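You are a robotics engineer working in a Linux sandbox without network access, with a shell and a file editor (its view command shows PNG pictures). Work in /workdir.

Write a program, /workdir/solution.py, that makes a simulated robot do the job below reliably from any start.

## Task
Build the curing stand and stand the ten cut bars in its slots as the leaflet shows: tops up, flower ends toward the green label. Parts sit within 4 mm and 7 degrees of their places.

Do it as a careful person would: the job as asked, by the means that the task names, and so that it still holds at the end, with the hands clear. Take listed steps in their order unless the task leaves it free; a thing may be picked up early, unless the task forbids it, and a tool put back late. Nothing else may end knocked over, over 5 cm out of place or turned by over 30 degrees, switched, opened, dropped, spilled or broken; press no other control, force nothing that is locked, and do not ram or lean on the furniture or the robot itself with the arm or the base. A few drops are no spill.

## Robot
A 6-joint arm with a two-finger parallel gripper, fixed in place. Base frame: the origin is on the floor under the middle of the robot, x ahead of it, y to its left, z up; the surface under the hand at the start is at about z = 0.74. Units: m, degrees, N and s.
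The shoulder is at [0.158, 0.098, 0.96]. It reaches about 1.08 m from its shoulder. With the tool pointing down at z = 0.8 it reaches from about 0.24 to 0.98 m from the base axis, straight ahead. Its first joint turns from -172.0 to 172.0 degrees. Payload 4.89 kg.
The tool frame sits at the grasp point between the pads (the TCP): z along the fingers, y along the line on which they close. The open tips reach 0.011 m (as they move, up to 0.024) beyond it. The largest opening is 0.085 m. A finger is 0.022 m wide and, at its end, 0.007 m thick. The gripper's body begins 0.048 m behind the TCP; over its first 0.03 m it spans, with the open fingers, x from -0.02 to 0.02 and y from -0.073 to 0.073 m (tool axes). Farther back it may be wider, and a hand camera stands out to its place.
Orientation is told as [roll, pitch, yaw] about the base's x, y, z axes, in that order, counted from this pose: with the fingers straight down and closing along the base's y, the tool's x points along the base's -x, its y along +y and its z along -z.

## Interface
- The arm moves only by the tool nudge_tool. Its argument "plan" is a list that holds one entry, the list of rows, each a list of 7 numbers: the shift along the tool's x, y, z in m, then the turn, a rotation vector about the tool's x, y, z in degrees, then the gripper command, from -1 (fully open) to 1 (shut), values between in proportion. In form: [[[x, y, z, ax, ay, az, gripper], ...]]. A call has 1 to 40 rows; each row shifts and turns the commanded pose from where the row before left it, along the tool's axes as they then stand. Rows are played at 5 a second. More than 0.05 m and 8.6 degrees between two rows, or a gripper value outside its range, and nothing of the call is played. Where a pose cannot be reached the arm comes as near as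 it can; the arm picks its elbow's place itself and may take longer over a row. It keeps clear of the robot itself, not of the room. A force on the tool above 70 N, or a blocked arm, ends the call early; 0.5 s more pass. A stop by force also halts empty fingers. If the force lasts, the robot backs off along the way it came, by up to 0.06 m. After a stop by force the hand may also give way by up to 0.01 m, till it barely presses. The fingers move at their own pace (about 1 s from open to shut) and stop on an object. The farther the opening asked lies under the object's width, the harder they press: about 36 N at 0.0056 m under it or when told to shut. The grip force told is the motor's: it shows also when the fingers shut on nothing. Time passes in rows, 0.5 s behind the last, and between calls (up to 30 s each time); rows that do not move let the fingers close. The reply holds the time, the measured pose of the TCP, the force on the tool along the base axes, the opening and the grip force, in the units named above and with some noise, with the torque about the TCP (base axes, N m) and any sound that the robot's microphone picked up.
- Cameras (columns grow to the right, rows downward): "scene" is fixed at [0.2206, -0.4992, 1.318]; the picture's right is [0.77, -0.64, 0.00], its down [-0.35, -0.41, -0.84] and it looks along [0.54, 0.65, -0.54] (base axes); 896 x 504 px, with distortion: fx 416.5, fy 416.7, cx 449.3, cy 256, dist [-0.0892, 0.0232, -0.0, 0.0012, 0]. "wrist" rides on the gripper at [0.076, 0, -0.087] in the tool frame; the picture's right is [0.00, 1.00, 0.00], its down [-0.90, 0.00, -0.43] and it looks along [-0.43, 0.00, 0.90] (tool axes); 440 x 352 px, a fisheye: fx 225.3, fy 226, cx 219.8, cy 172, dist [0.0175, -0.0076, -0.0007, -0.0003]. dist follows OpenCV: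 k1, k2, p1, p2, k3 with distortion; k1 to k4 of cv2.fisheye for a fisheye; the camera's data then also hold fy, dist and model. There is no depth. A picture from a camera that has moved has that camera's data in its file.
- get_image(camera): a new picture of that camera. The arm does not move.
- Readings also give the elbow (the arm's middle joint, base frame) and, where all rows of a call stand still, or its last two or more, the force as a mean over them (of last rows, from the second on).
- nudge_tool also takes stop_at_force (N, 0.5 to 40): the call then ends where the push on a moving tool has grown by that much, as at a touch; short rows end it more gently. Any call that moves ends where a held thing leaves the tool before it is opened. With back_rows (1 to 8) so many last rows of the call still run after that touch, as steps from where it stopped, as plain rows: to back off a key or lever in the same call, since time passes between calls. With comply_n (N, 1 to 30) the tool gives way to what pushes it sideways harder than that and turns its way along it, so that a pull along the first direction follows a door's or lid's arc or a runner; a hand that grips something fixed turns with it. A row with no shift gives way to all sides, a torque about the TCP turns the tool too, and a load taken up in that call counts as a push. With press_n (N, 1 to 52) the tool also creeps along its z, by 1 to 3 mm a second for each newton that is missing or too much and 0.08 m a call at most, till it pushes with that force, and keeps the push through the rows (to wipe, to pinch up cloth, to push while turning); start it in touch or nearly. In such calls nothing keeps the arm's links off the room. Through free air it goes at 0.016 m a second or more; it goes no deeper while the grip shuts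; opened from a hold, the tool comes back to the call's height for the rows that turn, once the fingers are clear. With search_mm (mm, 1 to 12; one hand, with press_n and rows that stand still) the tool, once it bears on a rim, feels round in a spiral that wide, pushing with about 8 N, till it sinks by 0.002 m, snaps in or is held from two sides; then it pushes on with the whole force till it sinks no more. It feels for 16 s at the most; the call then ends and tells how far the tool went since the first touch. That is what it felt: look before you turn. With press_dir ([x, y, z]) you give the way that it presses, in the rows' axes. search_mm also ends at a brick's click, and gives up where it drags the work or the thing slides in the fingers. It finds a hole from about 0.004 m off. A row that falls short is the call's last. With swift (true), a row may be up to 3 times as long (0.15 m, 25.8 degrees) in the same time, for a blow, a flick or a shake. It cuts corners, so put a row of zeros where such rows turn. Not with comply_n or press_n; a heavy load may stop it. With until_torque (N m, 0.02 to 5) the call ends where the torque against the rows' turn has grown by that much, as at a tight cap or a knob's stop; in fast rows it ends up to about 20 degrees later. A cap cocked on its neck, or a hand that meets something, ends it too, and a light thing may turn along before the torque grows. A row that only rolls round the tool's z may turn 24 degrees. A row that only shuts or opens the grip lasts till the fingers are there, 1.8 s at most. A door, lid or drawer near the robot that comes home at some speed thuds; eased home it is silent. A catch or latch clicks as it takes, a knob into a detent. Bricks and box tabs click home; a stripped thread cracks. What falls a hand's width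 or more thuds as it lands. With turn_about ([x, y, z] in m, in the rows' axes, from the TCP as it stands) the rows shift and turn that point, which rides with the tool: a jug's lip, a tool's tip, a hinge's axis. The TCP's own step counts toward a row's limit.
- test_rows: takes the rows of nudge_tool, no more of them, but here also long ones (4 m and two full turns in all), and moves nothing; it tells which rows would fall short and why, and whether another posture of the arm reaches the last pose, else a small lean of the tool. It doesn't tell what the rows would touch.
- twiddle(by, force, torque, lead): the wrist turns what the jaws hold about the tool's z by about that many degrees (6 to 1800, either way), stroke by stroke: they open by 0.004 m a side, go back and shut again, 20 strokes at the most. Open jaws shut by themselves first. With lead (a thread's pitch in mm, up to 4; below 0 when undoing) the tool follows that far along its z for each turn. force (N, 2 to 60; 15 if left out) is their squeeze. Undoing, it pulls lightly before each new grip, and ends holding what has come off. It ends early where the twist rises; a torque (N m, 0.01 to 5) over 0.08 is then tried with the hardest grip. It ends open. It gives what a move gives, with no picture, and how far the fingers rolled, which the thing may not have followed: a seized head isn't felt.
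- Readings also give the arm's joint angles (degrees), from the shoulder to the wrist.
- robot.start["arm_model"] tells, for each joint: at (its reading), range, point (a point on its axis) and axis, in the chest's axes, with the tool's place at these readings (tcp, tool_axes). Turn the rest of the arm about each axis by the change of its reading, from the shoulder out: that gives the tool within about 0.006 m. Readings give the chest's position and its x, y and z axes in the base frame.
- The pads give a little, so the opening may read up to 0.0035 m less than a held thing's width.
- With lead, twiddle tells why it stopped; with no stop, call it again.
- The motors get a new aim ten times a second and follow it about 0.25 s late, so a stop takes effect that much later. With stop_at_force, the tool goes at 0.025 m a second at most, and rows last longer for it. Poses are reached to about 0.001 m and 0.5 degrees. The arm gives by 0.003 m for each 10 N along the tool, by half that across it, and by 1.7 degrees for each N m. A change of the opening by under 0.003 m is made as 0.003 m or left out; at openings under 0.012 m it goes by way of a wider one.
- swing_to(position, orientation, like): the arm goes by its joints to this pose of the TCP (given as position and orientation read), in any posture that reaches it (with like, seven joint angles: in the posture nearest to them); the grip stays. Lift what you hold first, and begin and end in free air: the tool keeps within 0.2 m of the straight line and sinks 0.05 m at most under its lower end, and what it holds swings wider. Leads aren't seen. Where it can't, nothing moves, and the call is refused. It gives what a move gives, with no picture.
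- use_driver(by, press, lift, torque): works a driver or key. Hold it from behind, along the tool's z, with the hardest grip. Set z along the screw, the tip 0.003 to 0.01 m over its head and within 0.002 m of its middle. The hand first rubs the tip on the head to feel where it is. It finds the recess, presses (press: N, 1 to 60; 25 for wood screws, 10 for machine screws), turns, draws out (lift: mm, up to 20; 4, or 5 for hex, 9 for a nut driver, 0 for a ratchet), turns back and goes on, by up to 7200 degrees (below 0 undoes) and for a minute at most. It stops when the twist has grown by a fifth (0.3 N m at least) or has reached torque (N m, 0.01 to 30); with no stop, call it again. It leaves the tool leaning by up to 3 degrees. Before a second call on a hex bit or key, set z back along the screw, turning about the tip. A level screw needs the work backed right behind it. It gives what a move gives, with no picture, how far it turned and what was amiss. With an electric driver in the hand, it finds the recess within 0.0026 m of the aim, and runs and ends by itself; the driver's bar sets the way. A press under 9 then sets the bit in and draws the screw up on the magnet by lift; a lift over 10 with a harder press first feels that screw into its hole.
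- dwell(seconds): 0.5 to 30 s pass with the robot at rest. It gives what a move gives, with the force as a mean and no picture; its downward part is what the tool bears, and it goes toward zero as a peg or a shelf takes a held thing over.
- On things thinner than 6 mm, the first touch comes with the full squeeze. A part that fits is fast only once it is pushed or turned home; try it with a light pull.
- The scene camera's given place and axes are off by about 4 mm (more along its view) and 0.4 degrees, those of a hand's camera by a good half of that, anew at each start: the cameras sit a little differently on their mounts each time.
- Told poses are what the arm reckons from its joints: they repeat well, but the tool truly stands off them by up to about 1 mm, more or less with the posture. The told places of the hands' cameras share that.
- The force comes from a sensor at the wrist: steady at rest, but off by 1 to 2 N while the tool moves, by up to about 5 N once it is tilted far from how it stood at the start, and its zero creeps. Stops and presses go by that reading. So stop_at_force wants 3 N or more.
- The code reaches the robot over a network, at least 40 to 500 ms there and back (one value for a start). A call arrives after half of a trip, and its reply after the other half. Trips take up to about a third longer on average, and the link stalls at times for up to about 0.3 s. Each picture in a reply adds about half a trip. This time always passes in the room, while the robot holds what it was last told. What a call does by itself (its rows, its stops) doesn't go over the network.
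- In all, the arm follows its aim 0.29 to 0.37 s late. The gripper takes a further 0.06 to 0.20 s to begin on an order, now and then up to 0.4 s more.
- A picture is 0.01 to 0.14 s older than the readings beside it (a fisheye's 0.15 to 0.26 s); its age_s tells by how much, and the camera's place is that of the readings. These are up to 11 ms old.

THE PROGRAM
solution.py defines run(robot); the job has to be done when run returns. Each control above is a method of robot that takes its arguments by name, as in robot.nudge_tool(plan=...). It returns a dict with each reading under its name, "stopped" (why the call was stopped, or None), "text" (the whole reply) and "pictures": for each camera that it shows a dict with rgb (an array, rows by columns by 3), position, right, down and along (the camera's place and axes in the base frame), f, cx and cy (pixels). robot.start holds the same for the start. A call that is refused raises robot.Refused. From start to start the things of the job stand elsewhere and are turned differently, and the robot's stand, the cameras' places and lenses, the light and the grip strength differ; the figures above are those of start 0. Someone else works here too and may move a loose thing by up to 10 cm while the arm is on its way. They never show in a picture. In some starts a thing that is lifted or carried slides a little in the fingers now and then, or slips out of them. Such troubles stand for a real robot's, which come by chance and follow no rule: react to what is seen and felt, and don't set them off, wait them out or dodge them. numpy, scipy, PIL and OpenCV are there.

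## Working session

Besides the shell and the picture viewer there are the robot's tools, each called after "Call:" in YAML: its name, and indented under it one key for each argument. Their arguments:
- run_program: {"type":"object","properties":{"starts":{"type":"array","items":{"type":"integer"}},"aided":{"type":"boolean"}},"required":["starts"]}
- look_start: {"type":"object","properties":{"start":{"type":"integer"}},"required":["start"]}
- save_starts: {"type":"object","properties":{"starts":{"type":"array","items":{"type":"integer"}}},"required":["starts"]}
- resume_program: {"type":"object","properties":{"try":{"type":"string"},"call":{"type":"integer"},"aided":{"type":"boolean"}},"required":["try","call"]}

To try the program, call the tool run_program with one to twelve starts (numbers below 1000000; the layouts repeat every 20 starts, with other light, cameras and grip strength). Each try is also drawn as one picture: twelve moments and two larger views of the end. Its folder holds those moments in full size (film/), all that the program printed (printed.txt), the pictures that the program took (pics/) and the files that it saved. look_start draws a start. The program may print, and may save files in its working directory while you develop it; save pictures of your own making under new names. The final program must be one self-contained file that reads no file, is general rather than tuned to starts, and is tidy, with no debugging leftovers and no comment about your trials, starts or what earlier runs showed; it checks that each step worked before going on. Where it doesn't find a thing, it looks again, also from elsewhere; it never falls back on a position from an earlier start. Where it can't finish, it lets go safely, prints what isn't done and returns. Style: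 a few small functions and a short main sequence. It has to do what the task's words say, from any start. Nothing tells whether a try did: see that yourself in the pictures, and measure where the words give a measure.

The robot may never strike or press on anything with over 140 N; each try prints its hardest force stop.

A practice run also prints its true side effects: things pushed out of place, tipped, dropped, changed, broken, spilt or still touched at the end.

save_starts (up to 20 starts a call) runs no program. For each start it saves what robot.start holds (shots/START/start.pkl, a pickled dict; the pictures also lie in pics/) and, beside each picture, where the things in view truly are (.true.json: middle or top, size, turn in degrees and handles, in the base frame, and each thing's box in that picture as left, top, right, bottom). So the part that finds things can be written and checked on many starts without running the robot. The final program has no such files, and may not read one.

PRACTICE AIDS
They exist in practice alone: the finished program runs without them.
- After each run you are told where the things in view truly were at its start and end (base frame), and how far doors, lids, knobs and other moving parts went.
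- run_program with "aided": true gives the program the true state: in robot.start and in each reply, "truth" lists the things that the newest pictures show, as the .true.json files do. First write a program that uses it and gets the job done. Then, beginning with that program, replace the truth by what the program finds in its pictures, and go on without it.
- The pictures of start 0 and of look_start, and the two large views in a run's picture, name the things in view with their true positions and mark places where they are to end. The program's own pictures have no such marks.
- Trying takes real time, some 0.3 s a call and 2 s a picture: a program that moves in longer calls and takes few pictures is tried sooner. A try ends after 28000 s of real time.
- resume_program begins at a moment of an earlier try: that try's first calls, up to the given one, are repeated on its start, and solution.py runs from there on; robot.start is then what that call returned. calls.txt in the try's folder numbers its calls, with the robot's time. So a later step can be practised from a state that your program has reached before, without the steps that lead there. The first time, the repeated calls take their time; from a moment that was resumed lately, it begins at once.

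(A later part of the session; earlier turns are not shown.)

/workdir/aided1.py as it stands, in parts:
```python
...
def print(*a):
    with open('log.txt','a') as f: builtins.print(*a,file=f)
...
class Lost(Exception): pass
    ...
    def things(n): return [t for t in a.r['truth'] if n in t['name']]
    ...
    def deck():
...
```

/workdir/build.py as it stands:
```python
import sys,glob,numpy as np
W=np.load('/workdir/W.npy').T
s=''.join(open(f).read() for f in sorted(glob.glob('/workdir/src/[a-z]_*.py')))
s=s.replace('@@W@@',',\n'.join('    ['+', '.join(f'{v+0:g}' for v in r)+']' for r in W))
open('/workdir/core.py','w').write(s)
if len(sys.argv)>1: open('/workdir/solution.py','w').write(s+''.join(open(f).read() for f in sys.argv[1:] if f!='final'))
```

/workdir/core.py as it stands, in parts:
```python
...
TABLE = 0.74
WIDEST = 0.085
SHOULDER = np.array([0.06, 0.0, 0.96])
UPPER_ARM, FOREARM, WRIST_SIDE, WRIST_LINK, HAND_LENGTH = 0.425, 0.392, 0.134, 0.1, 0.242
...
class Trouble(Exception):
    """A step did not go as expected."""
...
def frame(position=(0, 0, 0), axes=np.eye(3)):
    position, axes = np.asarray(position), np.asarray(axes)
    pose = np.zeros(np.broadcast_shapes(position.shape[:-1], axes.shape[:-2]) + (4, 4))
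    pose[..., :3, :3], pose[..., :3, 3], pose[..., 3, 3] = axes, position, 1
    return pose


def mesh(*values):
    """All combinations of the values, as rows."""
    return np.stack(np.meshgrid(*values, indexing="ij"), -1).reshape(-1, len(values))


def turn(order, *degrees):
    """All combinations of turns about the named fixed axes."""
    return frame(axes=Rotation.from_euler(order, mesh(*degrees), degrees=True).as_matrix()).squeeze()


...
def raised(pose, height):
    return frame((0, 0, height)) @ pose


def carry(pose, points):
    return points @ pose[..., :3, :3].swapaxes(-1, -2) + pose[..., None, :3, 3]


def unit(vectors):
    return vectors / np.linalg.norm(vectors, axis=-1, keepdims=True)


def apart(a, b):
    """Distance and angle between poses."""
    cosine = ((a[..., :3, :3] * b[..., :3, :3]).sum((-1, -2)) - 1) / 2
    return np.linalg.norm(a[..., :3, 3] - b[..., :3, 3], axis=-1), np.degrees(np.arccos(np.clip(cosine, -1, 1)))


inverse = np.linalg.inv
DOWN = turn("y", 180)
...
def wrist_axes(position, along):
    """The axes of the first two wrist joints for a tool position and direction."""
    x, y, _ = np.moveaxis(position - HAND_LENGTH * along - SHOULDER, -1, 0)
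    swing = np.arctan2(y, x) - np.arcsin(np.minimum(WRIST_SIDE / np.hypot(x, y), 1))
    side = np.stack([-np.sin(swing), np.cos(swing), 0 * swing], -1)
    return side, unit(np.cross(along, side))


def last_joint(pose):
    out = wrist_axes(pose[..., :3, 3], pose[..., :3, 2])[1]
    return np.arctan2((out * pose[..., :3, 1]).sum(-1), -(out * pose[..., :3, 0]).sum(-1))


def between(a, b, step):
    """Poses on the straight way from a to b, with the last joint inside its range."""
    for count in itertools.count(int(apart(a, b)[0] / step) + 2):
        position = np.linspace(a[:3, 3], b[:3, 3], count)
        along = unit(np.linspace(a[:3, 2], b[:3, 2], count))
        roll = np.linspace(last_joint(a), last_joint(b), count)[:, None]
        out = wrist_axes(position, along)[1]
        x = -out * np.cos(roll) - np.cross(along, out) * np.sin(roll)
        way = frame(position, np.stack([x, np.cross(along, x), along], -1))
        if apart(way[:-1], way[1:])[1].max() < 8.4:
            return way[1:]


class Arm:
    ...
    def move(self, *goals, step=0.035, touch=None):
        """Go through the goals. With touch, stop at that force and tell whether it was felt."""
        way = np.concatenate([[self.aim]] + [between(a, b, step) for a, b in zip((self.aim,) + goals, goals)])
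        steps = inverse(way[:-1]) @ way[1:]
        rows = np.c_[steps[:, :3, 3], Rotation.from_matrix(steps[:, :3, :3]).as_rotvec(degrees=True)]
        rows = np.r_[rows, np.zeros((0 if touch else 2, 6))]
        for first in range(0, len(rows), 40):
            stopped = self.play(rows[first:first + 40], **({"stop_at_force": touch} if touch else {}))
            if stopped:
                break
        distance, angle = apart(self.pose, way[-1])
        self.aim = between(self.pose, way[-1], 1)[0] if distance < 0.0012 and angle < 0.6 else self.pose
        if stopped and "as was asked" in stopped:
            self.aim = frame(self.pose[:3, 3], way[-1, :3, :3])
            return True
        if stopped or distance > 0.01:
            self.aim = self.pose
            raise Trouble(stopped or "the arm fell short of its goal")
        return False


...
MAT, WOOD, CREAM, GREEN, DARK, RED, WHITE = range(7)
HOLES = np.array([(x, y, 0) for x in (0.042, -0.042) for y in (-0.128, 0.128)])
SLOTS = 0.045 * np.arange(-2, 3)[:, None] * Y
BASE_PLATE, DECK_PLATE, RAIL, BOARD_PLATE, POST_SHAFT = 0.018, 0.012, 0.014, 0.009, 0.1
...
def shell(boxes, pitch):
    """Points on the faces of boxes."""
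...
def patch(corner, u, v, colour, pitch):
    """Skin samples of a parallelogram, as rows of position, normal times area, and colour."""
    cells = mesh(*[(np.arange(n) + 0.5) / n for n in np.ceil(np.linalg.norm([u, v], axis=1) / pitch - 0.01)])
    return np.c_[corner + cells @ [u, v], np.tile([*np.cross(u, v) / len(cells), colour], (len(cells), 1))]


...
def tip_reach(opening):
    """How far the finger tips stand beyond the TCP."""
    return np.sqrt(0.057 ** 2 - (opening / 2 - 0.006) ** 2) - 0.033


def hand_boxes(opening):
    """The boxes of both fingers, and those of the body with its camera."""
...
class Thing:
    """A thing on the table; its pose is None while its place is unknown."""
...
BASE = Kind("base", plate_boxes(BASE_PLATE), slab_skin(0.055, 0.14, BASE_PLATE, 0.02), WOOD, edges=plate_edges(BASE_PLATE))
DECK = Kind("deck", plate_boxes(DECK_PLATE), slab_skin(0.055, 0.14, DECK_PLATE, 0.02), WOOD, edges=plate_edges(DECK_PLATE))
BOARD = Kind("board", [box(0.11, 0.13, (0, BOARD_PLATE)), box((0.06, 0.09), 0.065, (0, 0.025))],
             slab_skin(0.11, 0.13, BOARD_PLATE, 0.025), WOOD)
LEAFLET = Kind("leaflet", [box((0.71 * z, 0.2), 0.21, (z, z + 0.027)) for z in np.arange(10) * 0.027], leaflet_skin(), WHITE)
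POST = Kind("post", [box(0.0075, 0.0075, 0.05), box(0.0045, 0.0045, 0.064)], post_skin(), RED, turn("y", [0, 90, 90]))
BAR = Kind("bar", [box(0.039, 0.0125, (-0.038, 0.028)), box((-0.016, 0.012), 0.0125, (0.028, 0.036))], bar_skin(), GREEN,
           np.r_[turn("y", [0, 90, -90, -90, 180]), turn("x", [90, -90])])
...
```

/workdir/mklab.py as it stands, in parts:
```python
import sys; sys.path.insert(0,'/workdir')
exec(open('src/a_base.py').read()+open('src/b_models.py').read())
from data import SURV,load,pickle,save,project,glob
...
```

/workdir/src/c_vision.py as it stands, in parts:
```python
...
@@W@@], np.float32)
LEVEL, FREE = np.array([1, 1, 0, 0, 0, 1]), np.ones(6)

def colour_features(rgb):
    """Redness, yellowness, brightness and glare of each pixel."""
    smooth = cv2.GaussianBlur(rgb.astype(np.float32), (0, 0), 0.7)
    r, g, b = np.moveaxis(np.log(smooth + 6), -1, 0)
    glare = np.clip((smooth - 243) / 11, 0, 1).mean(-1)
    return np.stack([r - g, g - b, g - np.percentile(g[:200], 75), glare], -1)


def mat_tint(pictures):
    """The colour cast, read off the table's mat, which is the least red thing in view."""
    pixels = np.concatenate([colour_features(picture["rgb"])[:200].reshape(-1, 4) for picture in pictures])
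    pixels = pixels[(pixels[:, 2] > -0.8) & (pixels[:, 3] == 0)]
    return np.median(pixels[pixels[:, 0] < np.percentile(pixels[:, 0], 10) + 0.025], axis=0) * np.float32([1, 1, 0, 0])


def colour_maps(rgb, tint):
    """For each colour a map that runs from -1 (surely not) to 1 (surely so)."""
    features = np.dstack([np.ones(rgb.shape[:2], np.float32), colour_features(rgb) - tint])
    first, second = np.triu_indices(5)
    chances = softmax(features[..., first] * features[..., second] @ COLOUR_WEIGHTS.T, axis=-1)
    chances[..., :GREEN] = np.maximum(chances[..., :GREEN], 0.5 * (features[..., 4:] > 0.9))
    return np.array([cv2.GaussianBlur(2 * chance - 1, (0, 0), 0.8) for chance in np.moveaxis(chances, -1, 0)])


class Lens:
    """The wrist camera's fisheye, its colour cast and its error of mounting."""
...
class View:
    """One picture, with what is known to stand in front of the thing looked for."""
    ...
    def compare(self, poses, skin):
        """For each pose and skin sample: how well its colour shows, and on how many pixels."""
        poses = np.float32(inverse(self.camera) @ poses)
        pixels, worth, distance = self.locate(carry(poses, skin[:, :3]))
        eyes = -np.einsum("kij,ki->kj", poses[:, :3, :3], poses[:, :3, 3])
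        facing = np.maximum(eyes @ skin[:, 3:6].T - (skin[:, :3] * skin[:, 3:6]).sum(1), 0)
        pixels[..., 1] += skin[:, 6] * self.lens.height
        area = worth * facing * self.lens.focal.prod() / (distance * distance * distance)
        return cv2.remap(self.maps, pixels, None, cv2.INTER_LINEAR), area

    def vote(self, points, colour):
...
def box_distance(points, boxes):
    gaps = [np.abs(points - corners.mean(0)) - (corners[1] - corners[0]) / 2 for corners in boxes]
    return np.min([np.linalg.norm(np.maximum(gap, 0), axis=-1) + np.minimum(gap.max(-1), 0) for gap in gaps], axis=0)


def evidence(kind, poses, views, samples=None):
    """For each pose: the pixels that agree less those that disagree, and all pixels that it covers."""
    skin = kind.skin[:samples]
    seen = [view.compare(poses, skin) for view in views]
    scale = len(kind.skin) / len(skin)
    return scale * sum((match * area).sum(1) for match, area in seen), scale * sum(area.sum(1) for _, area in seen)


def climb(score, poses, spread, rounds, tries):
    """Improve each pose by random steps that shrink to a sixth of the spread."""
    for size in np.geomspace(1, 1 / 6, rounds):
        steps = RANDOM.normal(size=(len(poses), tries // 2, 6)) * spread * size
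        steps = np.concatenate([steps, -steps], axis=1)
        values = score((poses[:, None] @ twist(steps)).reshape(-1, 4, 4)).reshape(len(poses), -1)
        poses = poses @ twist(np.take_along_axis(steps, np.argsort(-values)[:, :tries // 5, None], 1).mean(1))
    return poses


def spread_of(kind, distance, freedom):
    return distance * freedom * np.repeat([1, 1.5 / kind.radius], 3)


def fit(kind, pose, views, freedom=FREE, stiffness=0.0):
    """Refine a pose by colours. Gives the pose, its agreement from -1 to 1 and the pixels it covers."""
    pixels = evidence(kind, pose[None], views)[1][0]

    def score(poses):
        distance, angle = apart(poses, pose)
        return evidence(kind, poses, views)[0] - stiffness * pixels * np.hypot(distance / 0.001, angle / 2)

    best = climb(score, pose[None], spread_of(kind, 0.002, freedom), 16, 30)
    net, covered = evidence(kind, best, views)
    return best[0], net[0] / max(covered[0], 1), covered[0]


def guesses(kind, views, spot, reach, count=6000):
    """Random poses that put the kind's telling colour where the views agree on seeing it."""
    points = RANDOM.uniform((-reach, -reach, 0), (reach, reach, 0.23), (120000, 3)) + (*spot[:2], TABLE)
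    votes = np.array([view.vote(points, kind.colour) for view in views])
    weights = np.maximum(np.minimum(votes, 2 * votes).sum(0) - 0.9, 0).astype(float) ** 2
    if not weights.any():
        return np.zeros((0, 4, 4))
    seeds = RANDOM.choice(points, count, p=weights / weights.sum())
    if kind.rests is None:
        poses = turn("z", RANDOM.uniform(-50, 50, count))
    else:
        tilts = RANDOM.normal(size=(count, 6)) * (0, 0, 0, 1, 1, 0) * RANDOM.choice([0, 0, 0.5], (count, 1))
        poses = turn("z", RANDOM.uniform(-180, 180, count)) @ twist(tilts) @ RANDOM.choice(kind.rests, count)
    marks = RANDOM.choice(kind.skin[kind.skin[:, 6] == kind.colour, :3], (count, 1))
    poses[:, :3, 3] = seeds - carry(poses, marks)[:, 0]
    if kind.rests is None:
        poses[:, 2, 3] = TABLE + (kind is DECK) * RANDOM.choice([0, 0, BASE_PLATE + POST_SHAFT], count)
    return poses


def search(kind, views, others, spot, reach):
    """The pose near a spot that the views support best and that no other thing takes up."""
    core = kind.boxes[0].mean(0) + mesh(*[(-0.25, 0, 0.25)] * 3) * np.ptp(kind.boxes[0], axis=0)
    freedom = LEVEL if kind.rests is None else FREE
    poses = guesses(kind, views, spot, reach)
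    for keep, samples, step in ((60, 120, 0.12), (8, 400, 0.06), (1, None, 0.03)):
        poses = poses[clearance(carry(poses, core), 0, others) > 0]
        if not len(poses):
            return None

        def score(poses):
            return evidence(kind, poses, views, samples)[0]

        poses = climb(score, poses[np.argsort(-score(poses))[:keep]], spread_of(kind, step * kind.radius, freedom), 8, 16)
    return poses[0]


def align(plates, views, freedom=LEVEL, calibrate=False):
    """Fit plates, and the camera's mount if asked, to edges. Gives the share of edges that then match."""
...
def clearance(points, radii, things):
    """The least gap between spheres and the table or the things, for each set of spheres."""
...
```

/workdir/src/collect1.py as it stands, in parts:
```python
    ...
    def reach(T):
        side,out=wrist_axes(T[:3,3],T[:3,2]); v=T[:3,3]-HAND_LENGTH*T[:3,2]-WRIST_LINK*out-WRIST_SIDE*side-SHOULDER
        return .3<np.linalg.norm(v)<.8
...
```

View /workdir/v/b.png

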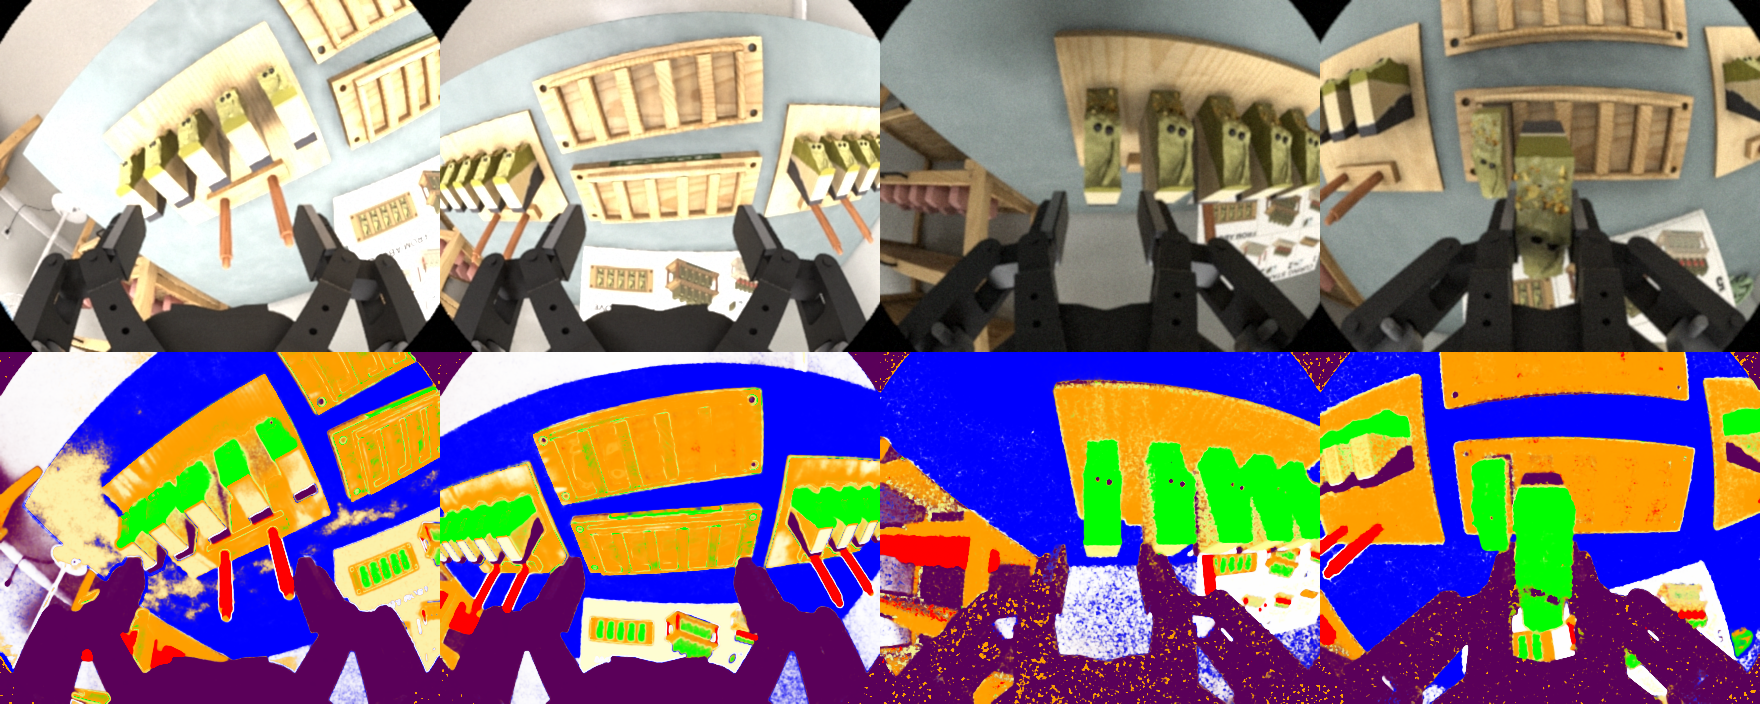

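```bash
cd /workdir && python3 - <<'E'
s=open('src/c_vision.py').read()
s=s.replace("""    chances[..., :GREEN] = np.maximum(chances[..., :GREEN], 0.5 * (features[..., 4:] > 0.9))
""","""    chances[features[..., 4] > 0.9] = BLOWN_OUT
""").replace("LEVEL, FREE =","BLOWN_OUT = (0.5, 0.4, 0.8, 0, 0, 0, 0.9)\nLEVEL, FREE =")
s=s.replace('''        """For each pose and skin sample: how well its colour shows, and on how many pixels."""''','''        """Pixel counts for a skin at each pose: agreeing less disagreeing, in sight, and in all."""''')
s=s.replace("""        area = worth * facing * self.lens.focal.prod() / (distance * distance * distance)
        return cv2.remap(self.maps, pixels, None, cv2.INTER_LINEAR), area
""","""        area = facing * self.lens.focal.prod() / (distance * distance * distance)
        match = cv2.remap(self.maps, pixels, None, cv2.INTER_LINEAR)
        return (match * worth * area).sum(1), (worth * area).sum(1), area.sum(1) + 1e-6
""")
a=s.index("def evidence"); b=s.index("def climb")
s=s[:a]+'''def evidence(kind, poses, views, samples=None):
    return np.stack([view.compare(poses, kind.skin[:samples]) for view in views], axis=1)


def judge(kind, pose, views):
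    """Agreement from -1 to 1, how many whole views' worth is in sight, and how many views vouch for the pose."""
    net, shown, whole = evidence(kind, pose[None], views)[..., 0]
    return net.sum() / max(shown.sum(), 1), (shown / whole).sum(), (net > 0.12 * whole).sum()


'''+s[b:]
a=s.index('    """Refine a pose by colours'); b=s.index("def guesses")
s=s[:a]+'''    """Refine a pose by colours; stiffness holds it back where the views say little."""
    pixels = evidence(kind, pose[None], views)[2].sum()

    def score(poses):
        distance, angle = apart(poses, pose)
        return evidence(kind, poses, views)[0].sum(0) - stiffness * pixels * np.hypot(distance / 0.001, angle / 2)

    return climb(score, pose[None], spread_of(kind, 0.002, freedom), 16, 30)[0]


'''+s[b:]
s=s.replace("""        poses = poses[clearance(carry(poses, core), 0, others) > 0]
""","""        poses = poses[clearance(carry(poses, core), 0, others) > 0]
        poses = poses[clearance(carry(poses, kind.shell[::1 + len(poses) // 400]), 0, others) < 0.008 + 0.1 * step]
""").replace("""            return evidence(kind, poses, views, samples)[0]
""","""            net, _, whole = evidence(kind, poses, views, samples)
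            return (net / whole).sum(0)
""")
open('src/c_vision.py','w').write(s)

s=open('src/a_base.py').read()
s=s.replace('''def between(a, b, step):''','''def posture(poses, spare=0.0):
    """Whether the arm reaches each pose with some length to spare, and points along its wrist and forearm."""
    position, along = poses[..., :3, 3], poses[..., :3, 2]
    side, out = wrist_axes(position, along)
    wrist = position - HAND_LENGTH * along
    bend = wrist - WRIST_LINK * out
    end = bend - WRIST_SIDE * side
    ahead, span = np.cross(side, Z), np.linalg.norm(end - SHOULDER, axis=-1)
    opposite = np.arccos(np.clip((UPPER_ARM ** 2 + span ** 2 - FOREARM ** 2) / (2 * UPPER_ARM * span), -1, 1))
    rise = np.arctan2(end[..., 2] - SHOULDER[2], ((end - SHOULDER) * ahead).sum(-1)) + opposite
    forearm = unit(end - SHOULDER - UPPER_ARM * (np.cos(rise)[..., None] * ahead + np.sin(rise)[..., None] * Z))
    reached = ((0.22 < span) & (span < UPPER_ARM + FOREARM - 0.004 - spare) & (np.abs((along * side).sum(-1)) < 0.87)
               & (along[..., 2] < -0.2) & (np.abs(last_joint(poses)) < np.radians(171 - 500 * spare)))
    return reached, np.stack([wrist, bend, (bend + end) / 2, end, end - 0.08 * forearm, end - 0.16 * forearm], -2)


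def between(a, b, step):''')
s=s.replace("""        way = np.concatenate([[self.aim]] + [between(a, b, step) for a, b in zip((self.aim,) + goals, goals)])
""","""        way = [self.aim]
        for goal in goals:
            if len(goals) == 1 or not np.allclose(goal, way[-1], atol=1e-4):
                way += [*between(way[-1], goal, step)] + [goal] * (not touch)
        way = np.array(way + way[-1:] * (not touch))
""").replace("        rows = np.r_[rows, np.zeros((0 if touch else 2, 6))]\n","")
open('src/a_base.py','w').write(s)
E
cat > src/d_plan.py <<'E'


# ---------------------------------------------------------------- planning

HOVER = 0.06
Grip = collections.namedtuple("Grip", "width opening grasps costs")
Plan = collections.namedtuple("Plan", "cost grip start grasp goal")


@functools.cache
def hand_spheres(opening):
    fingers, body = hand_boxes(opening)
    fingers, body = shell(fingers, 0.012), shell(body, 0.022)
    return np.r_[fingers, body], np.r_[np.full(len(fingers), 0.001), np.full(len(body), 0.005)]


def room(poses, opening, things, load=None, spare=0.0):
    """The gap that hand, arm and load keep to everything at each pose; negative where it is out of reach."""
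    points, radii = hand_spheres(opening)
    if load is not None:
        points, radii = np.r_[points, load], np.r_[radii, np.full(len(load), 0.004)]
    reached, links = posture(poses, spare)
    gaps = np.where(reached, clearance(links, 0.066, things), -1)
    todo = np.flatnonzero(gaps > 0)
    for part in np.array_split(todo, len(todo) // 200 + 1):
        gaps[part] = clearance(carry(poses[part], points), radii, things)
    return gaps


def route(start, goal, opening, things, load=None):
    """The lowest clear way between two poses, as waypoints, or None."""
    def options(pose):
        poses = frame(np.outer([0, 0.015, 0.035, 0.06, 0.09, 0.125, 0.165, 0.21, 0.26], Z)) @ pose
        return poses[room(poses, opening, things, load) > 0.006]

    arches = itertools.product(options(start), options(goal), (0, 0.05, 0.12))
    for a, b, arch in sorted(arches, key=lambda way: way[0][2, 3] + way[1][2, 3] + 3 * way[2])[:120]:
        way = between(a, b, 0.012)
        top = frame((-arch / 2, 0, arch)) @ way[len(way) // 2]
        if arch:
            way = np.r_[between(a, top, 0.012), between(top, b, 0.012)]
        if all(room(part, opening, things, load).min() > 0.006 for part in (way[::5], way)):
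            return [a, top, b, goal] if arch else [a, b, goal]
    return None


def make_grip(kind, width, opening, bites, turns, cost=0.0):
    """Tool poses, in a thing's frame, that have the pads on one of the bites and the hand clear of the thing."""
    grasps = (frame(bites)[:, None] @ turns @ frame((0, 0, 0.012 - tip_reach(width)))).reshape(-1, 4, 4)
    costs = cost + 10 * np.repeat(np.linalg.norm(bites, axis=1), len(turns))
    clear = box_distance(carry(grasps, hand_spheres(opening)[0]), kind.boxes).min(1) > 0.0025
    clear |= kind is DECK
    return Grip(width, opening, grasps[clear], costs[clear])


@functools.cache
def grips(kind):
    """The ways to hold a kind of part, and the turns that leave it looking the same."""
    def all_round(step):
        return turn("zy", [0, 180], range(0, 360, step))

    if kind is DECK:
        return [make_grip(kind, 0.062, 0.078, [(0, 0, 0.024)], turn("y", [180, 172]))], turn("z", [0, 180])
    if kind is POST:
        bites, turns = [(0, 0, 0.031), (0, 0, 0.045), (0, 0, 0.012)], turn("y", range(120, 241, 15))
        return ([make_grip(kind, 0.016, opening, bites, turns, cost) for opening, cost in ((0.032, 0), (0.023, 1))],
                turn("xz", [0, 180], range(0, 360, 15)))
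    faces = [(x, 0, z) for x in (-0.021, 0.021) for z in (0.013, -0.005, -0.022)] + [(0, 0, 0.02), (0, 0, -0.022)]
    ends = [(0, y, z) for y in (-0.005, 0.005) for z in (0.01, -0.005, -0.02)]
    return ([make_grip(kind, 0.025, opening, faces, all_round(5), cost) for opening, cost in ((0.04, 0), (0.032, 1))]
            + [make_grip(kind, 0.078, WIDEST, ends, turn("z", 90) @ all_round(15), 1)], np.eye(4)[None])


def release_opening(grip):
    return min(grip.width + 0.008, grip.opening)


def strain(poses, opening, things, lifts):
    """How awkward it is to come straight down to each pose; infinite where it can't be done."""
    flat = poses.reshape(-1, 4, 4)
    gaps = np.full(len(flat), 0.005)
    for lift in lifts:
        open_ = gaps > 0
        gaps[open_] = np.minimum(gaps[open_], room(raised(flat[open_], lift), opening, things, spare=0.008))
    cost = 1 + flat[:, 2, 2] + np.abs(flat[:, 2, 1]) + (last_joint(flat) / 3) ** 2 + 300 * (0.005 - gaps)
    return np.where(gaps > 0, cost, np.inf).reshape(poses.shape[:-2])


def plans(thing, goals, things):
    """Ways to take a thing and set it down at one of the goals in a single grasp, the easiest first."""
    all_grips, twins = grips(thing.kind)
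    starts, ends = thing.pose @ twins, (goals[:, None] @ twins).reshape(-1, 4, 4)
    for grip in all_grips:
        taking = strain(starts @ grip.grasps[:, None], grip.opening, things, (0, HOVER / 2, HOVER)) + grip.costs[:, None]
        usable = np.flatnonzero(np.isfinite(taking.min(1)))
        usable = usable[::1 + len(usable) * len(ends) // 6000]
        setting = strain(ends @ grip.grasps[usable, None], release_opening(grip), things, (0, 0.04))
        found = [Plan(taking[i].min() + costs.min(), grip, starts[taking[i].argmin()], grip.grasps[i], ends[costs.argmin()])
                 for i, costs in zip(usable, setting) if np.isfinite(costs.min())]
        yield from sorted(found, key=lambda plan: plan.cost)[:12:2]
E
cat > src/e_main.py <<'E'


# ---------------------------------------------------------------- the workplace

class Bench:
    """The arm, and what is known of the things on the table."""

    def __init__(self, robot):
        self.robot, self.arm, self.lens = robot, Arm(robot), Lens(robot.start["pictures"]["wrist"])
        self.things = [Thing(kind) for kind in [BASE, DECK, LEAFLET] + [BOARD] * 2 + [POST] * 4 + [BAR] * 10]
        self.base, self.deck = self.things[:2]

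    def known(self, *but):
        return [thing for thing in self.things if thing.pose is not None and thing not in but]

    def steps(self):
        """The leaflet's steps in their order: what goes where."""
        top = raised(self.base.pose, BASE_PLATE + POST_SHAFT)
        if self.deck.pose is not None and is_at(self.deck, top):
            top = min(self.deck.pose @ turn("z", [0, 180]), key=lambda pose: apart(pose, top)[1])
        return [("lower bars", BAR, self.base.pose @ frame(SLOTS + (BASE_PLATE + 0.038) * Z)),
                ("posts", POST, self.base.pose @ frame(HOLES + (BASE_PLATE + POST_SHAFT / 2) * Z)),
                ("upper deck", DECK, raised(self.base.pose, BASE_PLATE + POST_SHAFT)[None]),
                ("upper bars", BAR, top @ frame(SLOTS + (DECK_PLATE + 0.038) * Z))]

    def seated(self):
        return [thing for _, kind, goals in self.steps() for thing in self.known()
                if thing.kind is kind and any(is_at(thing, goal) for goal in goals)]

    def open_steps(self):
        steps = [(name, kind, [goal for goal in goals if not any(is_at(t, goal) for t in self.known() if t.kind is kind)])
                 for name, kind, goals in self.steps()]
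        return [step for step in steps if step[2]]

    def travel(self, goal, held=None, grasp=None):
        load = None if held is None else carry(inverse(grasp), held.kind.shell)
        opening = round(self.arm.width, 3) if held else self.arm.opening
        way = route(self.arm.aim, goal, opening, self.known(held), load)
        if way is None:
            raise Trouble("there is no clear way")
        self.arm.move(*way, step=0.025 if held else 0.04)

    def look(self):
        picture = self.robot.get_image(camera="wrist")["pictures"]["wrist"]
        return View(self.lens, picture, self.arm.pose, min(self.arm.width, WIDEST))

    def look_from(self, stations):
        """One view from each station, taken at the first of its poses that the hand can get to."""
        views = []
        for poses in stations[::-1 if apart(stations[-1][0], self.arm.pose) < apart(stations[0][0], self.arm.pose) else 1]:
            for pose in poses[room(poses, WIDEST, self.known(), spare=0.008) > 0.015][:1]:
                if route(self.arm.aim, pose, self.arm.opening, self.known()):
                    self.travel(pose)
                    if self.arm.opening < WIDEST:
                        self.arm.grip(WIDEST)
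                    views.append(self.look())
        return views

    def overview(self):
        """Views of the whole table from high above."""
        stations = ((0.6, -0.3, 0), (0.72, -0.36, 80), (0.72, -0.04, 80), (0.58, 0, 0), (0.6, 0.32, 0), (0.72, 0.38, -80))
        back = frame(np.outer([0, -0.04, -0.08, -0.12], X))
        return self.look_from([back @ frame((x, y, TABLE + 0.34)) @ turn("z", yaw) @ DOWN for x, y, yaw in stations])

    def orbit(self, spot, swing=0):
        """Close views of a spot from four sides."""
        tall = self.deck.pose is not None and np.linalg.norm(self.deck.pose[:2, 3] - spot[:2]) < 0.24
        level = self.deck.pose[2, 3] if tall else TABLE
        facing = frame((*spot[:2], level + 0.03)) @ turn("z", np.degrees(np.arctan2(spot[1], spot[0])) - 12 + swing)
        poses = np.array([frame((0.04 - height * np.tan(np.radians(lean + 20)), 0, height)) @ turn("y", -lean) @ DOWN
                          for lean in (12, 0, -12, -24) for height in (0.17, 0.22, 0.28)])
        pulls = frame(np.outer([0, -0.04, -0.08, -0.14], facing[:3, 0]))[:, None]
        return self.look_from([(pulls @ facing @ turn("z", yaw) @ poses).reshape(-1, 4, 4) for yaw in (-100, -10, 70, 150)])

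    def refit(self, thing, views, pose):
        """Fit a thing to the views, starting from a pose, and tell whether they show it there."""
        others = self.known(thing)
        if thing.kind.edges is None:
            thing.pose = fit(thing.kind, pose, views, LEVEL if thing.kind.rests is None else FREE, 0.001)
            agreement, _, witnesses = judge(thing.kind, thing.pose, views)
            return agreement > 0.15 and witnesses >= 2 and clearance(carry(thing.pose, thing.kind.shell), 0, others) < 0.012
        thing.pose = pose
        return align([thing], views, FREE if pose[2, 3] > TABLE + 0.01 else LEVEL) > 0.5

    def focus(self, views, thing):
        for view in views:
            view.focus(thing.kind, self.known(thing))

    def find(self, thing, views, spot, reach):
        self.focus(views, thing)
        pose = search(thing.kind, views, self.known(thing), spot, reach)
        if pose is None or not self.refit(thing, views, pose):
            thing.pose = None
        return thing.pose is not None

    def missing(self, kind=None):
        return [thing for thing in self.things if thing.pose is None and kind in (thing.kind, None)]

    def survey(self, spot, swing=0):
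        """Look round a spot: check on what should be there, and find what is missing."""
        views = self.orbit(spot, swing)
        if len(views) < 2:
            return
        roofed = [t for t in self.seated() + [self.base] if self.deck in self.seated() and t.pose[2, 3] < self.deck.pose[2, 3]]
        near = [thing for thing in self.known(*roofed) if np.linalg.norm(thing.pose[:2, 3] - spot[:2]) < 0.19]
        for thing in near[::-1]:
            self.focus(views, thing)
            if thing.kind is not LEAFLET and judge(thing.kind, thing.pose, views)[1] > 0.8 and not self.refit(thing, views, thing.pose):
                thing.pose = None
        for kind in (BASE, BOARD, BAR, POST, DECK):
            while self.missing(kind) and self.find(self.missing(kind)[0], views, spot, 0.17):
                pass

    def take_stock(self, spots):
        """Survey the spots, then wherever the overview hints at a missing thing."""
        for spot in spots:
            self.survey(spot)
        if self.missing():
            views, fruitless = self.overview(), 0
            while self.missing() and fruitless < 3:
                wanted = self.missing()
                thing = wanted[fruitless % len(wanted)]
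                self.focus(views, thing)
                hint = search(thing.kind, views, self.known(), TABLE_MIDDLE, 0.6)
                if hint is not None:
                    self.survey(hint[:3, 3], -25 * fruitless)
                fruitless += len(self.missing()) >= len(wanted)

    def first_look(self):
        """Find the plates, tell the base by its label, calibrate the camera on them, and find the rest."""
        views = self.overview()
        self.lens.tint = mat_tint([view.rgb for view in views])
        for thing in self.things[:5]:
            self.focus(views, thing)
            thing.pose = search(thing.kind, views, self.known(thing), TABLE_MIDDLE, 0.55)
        plates = [self.base, self.deck]
        views += self.orbit((self.base.pose + self.deck.pose)[:3, 3] / 2)
        self.focus(views, Thing(BAR))
        sides = [(a.pose @ flip, b.pose) for a, b in (plates, plates[::-1]) for flip in turn("z", [0, 180])]
        self.base.pose, self.deck.pose = max(sides, key=lambda poses: label_share(poses[0], views))
        for view in views:
            view.focus(BASE, [])
        align(plates, views, calibrate=True)
        self.take_stock(sorted((board.pose[:3, 3] for board in self.things[3:5]), key=lambda spot: -spot[1]))


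TABLE_MIDDLE = (0.7, 0)


def label_share(pose, views):
    """How much of the label's place on a plate's -x side is dark or green."""
    counts = np.array([[view.compare(pose[None], patch((-0.056, 0.07, 0.004), -0.14 * Y, 0.011 * Z, colour, 0.003))
                        for view in views] for colour in (GREEN, DARK)]).sum(1)[..., 0]
    return (counts[:, 0] + counts[:, 1]).sum() / (2 * counts[0, 1] + 50)


def is_at(thing, goal):
    distance, angle = apart(thing.pose, goal)
    if thing.kind is POST:
        return distance < 0.006 and abs(thing.pose[2, 2]) > np.cos(np.radians(6))
    if thing.kind is DECK:
        return distance < 0.006 and min(angle, apart(thing.pose @ turn("z", 180), goal)[1]) < 3
    return distance < 0.005 and angle < 7


# ---------------------------------------------------------------- handling

def pick(bench, thing, plan):
    arm, pose = bench.arm, plan.start @ plan.grasp
    if arm.opening > plan.grip.opening:
        arm.grip(plan.grip.opening)
    arm.opening = plan.grip.opening
    bench.travel(raised(pose, HOVER))
    views = [bench.look()]
    bench.focus(views, thing)
    thing.pose = plan.start
    if thing.kind is DECK:
        there = align([thing], views) > 0.5 and apart(thing.pose, plan.start)[0] < 0.005
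        pose = thing.pose @ plan.grasp
        arm.move(raised(pose, 0.025))
    else:
        seen = fit(thing.kind, plan.start, views, FREE, 0.01)
        there = judge(thing.kind, seen, views)[0] > 0.1 and apart(seen, plan.start)[0] < 0.004
    if not there:
        raise Trouble(f"the {thing.kind.name} is not where it was")
    arm.move(pose, step=0.005, touch=6)
    if arm.pose[2, 3] > pose[2, 3] + 0.003:
        raise Trouble(f"the fingers met something on the way to the {thing.kind.name}")
    grasp = inverse(thing.pose) @ arm.pose
    arm.grip(0)
    if not -0.005 < arm.width - plan.grip.width < 0.003:
        raise Trouble(f"the fingers did not close on the {thing.kind.name}")
    closing = np.abs(plan.grasp[:3, 1])
    return frame(grasp[:3, 3] * (1 - closing), plan.grasp[:3, :3])


def place(bench, thing, plan, grasp, plate):
    arm, goal = bench.arm, plan.goal
    closing = np.abs(grasp[:3, 1])
    bench.travel(raised(goal @ grasp, 0.035), thing, grasp)
    for x, y in ((0, 0), (0, 0), (1, 0), (-1, 0), (0, 1), (0, -1), (2, 0), (-2, 0)):
        views = [bench.look()]
        bench.focus(views, thing)
        thing.pose = arm.pose @ inverse(grasp)
        if thing.kind is DECK:
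            align([thing], views, np.r_[1 - closing, 1, 1, 1])
        else:
            thing.pose = fit(thing.kind, thing.pose, views, np.r_[1 - closing, closing], 0.003)
        grasp = inverse(thing.pose) @ arm.pose
        if plate and thing.kind is not DECK:
            bench.focus(views, plate)
            before = plate.pose
            if align([plate], views) < 0.4:
                plate.pose = before
                raise Trouble(f"the {plate.kind.name} is not where it was")
            goal = plate.pose @ inverse(before) @ goal
        seat = goal @ frame((0.0025 * x, 0.002 * y, 0)) @ grasp
        arm.move(raised(seat, 0.021), step=0.01)
        arm.move(raised(seat, -0.008), step=0.0025, touch=5)
        if arm.pose[2, 3] < seat[2, 3] + 0.005:
            thing.pose = goal
            return
        arm.move(raised(seat, 0.03), step=0.01)
    raise Trouble(f"the {thing.kind.name} does not go in")


def let_go(bench, opening):
    arm = bench.arm
    arm.grip(opening)
    ways = frame([(0, 0, 0.055), (0, 0, 0.04), (0, 0, 0.02), (0, 0, 0)]) @ arm.aim
    arm.move(ways[np.argmax(posture(ways)[0])], step=0.015)


def rest_places(bench, thing):
    """Free places on the boards where a part can wait for a better grasp, the nearest first."""
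    spots = np.concatenate([carry(board.pose, mesh(np.linspace(-0.07, 0.02, 5), np.linspace(-0.1, 0.1, 9), BOARD_PLATE))
                            for board in bench.known() if board.kind is BOARD])
    gaps = clearance(spots[:, None] + 0.07 * Z, 0.07, bench.known(thing))
    return spots[np.argsort(np.linalg.norm(spots - thing.pose[:3, 3], axis=1) - 4 * np.minimum(gaps, 0))]


def choices(bench, kind, goals):
    """Parts with the goals to try for them: their places first, then places to turn them at."""
    def order(thing):
        x, y, _ = (inverse(bench.base.pose) @ thing.pose)[:3, 3]
        return np.hypot(x, y) + 0.4 * (y > 0.16)

    loose = sorted((t for t in bench.known(*bench.seated()) if t.kind is kind), key=order)
    for thing in loose:
        for goal in goals if kind is POST else sorted(goals, key=lambda goal: -apart(goal, thing.pose)[0])[:2]:
            yield thing, goal[None], bench.deck if goal[2, 3] > TABLE + 0.13 else bench.base
        if kind is BAR:
            for spot in rest_places(bench, thing)[[0, 2, 6, 14, 30]]:
                yield thing, frame(spot + 0.038 * Z) @ turn("z", range(0, 360, 15)), None


def choose(bench, kind, goals):
    for thing, ends, plate in choices(bench, kind, goals):
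        others = bench.known(thing)
        strays = bench.known(thing, plate, bench.base, *bench.seated()) if plate else others
        ends = ends[clearance(carry(raised(ends, 0.006), thing.kind.shell), 0.004, strays) > 0]
        for plan in plans(thing, ends, others) if len(ends) else ():
            load = carry(inverse(plan.grasp), thing.kind.shell)
            start, end = plan.start @ plan.grasp, raised(plan.goal @ plan.grasp, 0.035)
            if route(start, end, plan.grip.width, others, load) and route(bench.arm.aim, raised(start, HOVER), plan.grip.opening, bench.known()):
                return thing, plan, plate
    return None


def run(robot):
    bench = Bench(robot)
    bench.first_look()
    for _ in range(45):
        if not bench.open_steps():
            break
        name, kind, goals = bench.open_steps()[0]
        choice = choose(bench, kind, goals)
        if not choice:
            print("no way for", name)
            break
        thing, plan, plate = choice
        try:
            place(bench, thing, plan, pick(bench, thing, plan), plate)
            let_go(bench, release_opening(plan.grip))
            if plate and len(goals) == 1:
                bench.take_stock([bench.base.pose[:3, 3]])
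        except Trouble as trouble:
            print(trouble)
            spot = bench.arm.pose[:3, 3]
            thing.pose = None
            let_go(bench, plan.grip.opening)
            bench.take_stock([spot])
    print("left:", [(name, len(goals)) for name, _, goals in bench.open_steps()])
E
python3 - <<'E'
s=open('/workdir/src/c_vision.py').read()
s=s.replace('def mat_tint(pictures)','def mat_tint(images)').replace('colour_features(picture["rgb"])[:200].reshape(-1, 4) for picture in pictures','colour_features(rgb)[:200].reshape(-1, 4) for rgb in images')
open('/workdir/src/c_vision.py','w').write(s)
E
python3 build.py; cat > plantest.py <<'E'
import sys,time,json,pickle; sys.path.insert(0,'/workdir')
from core import *
def mkbench(i):
    T={}
    for c in ('scene','wrist'):
        for t in json.load(open(f'/workdir/shots/{i}/pics/000_{c}.true.json'))['things']: T[(t['name'],tuple(t['centre']))]=t
    class R: start=pickle.load(open(f'/workdir/shots/{i}/start.pkl','rb'))
    b=Bench(R); g=lambda n:sorted([t for t in T.values() if n in t['name']],key=lambda t:t['centre'][1])
    P=lambda t:frame(t['centre'])@turn('z',t['yaw']+90)
    b.base.pose=raised(P(g('base')[0]),-.016); b.deck.pose=raised(P(g('deck')[0]),-.013); b.things[2].pose=b.base.pose@frame((.11,0,0))
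    po=g('post')
    for k in (0,1): b.things[3+k].pose=(P(po[2*k])+P(po[2*k+1]))/2@frame((-.075,0,-.075))
    for k in range(4): b.things[5+k].pose=P(po[k])
    for k,t in enumerate(g('soap')): b.things[9+k].pose=P(t)@turn('y',-90)
    return b
def desc(T): return '%+.0f/%.0f'%(np.degrees(np.arccos(min(1,-T[2,2])))*np.sign(T[0,2]+1e-6),np.degrees(last_joint(T)))
if __name__=='__main__':
  for i in map(int,sys.argv[1:]):
    b=mkbench(i); t0=time.time(); print(i,end=': ')
    for n in range(30):
        if not b.open_steps(): break
        name,kind,goals=b.open_steps()[0]; c=choose(b,kind,goals)
        if not c: print('STUCK',name,end=' '); break
        th,pl,plate=c; w=route(pl.start@pl.grasp,raised(pl.goal@pl.grasp,.035),pl.grip.width,b.known(th),carry(inverse(pl.grasp),th.kind.shell))
        print(kind.name[0]+('' if plate else '*')+'%.0f'%(pl.grip.opening*1000),desc(pl.start@pl.grasp)+'>'+desc(pl.goal@pl.grasp),'^%.0f'%(1000*(w[0][2,3]-(pl.start@pl.grasp)[2,3])),end='; ')
        th.pose=pl.goal; b.arm.aim=raised(pl.goal@pl.grasp,.04)
    print('%.0fs'%(time.time()-t0))
E
export OMP_NUM_THREADS=1; python3 plantest.py 0 8 15 > /tmp/o0 2>&1 & python3 plantest.py 11 4 > /tmp/o1 2>&1; wait; cat /tmp/o0 /tmp/o1
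```

```text
Traceback (most recent call last):
  File "/workdir/plantest.py", line 2, in <module>
    from core import *
  File "/workdir/core.py", line 565, in <module>
    Grip = collections.namedtuple("Grip", "width opening grasps costs")
           ^^^^^^^^^^^
NameError: name 'collections' is not defined. Did you forget to import 'collections'?
Traceback (most recent call last):
  File "/workdir/plantest.py", line 2, in <module>
    from core import *
  File "/workdir/core.py", line 565, in <module>
    Grip = collections.namedtuple("Grip", "width opening grasps costs")
           ^^^^^^^^^^^
NameError: name 'collections' is not defined. Did you forget to import 'collections'?
```

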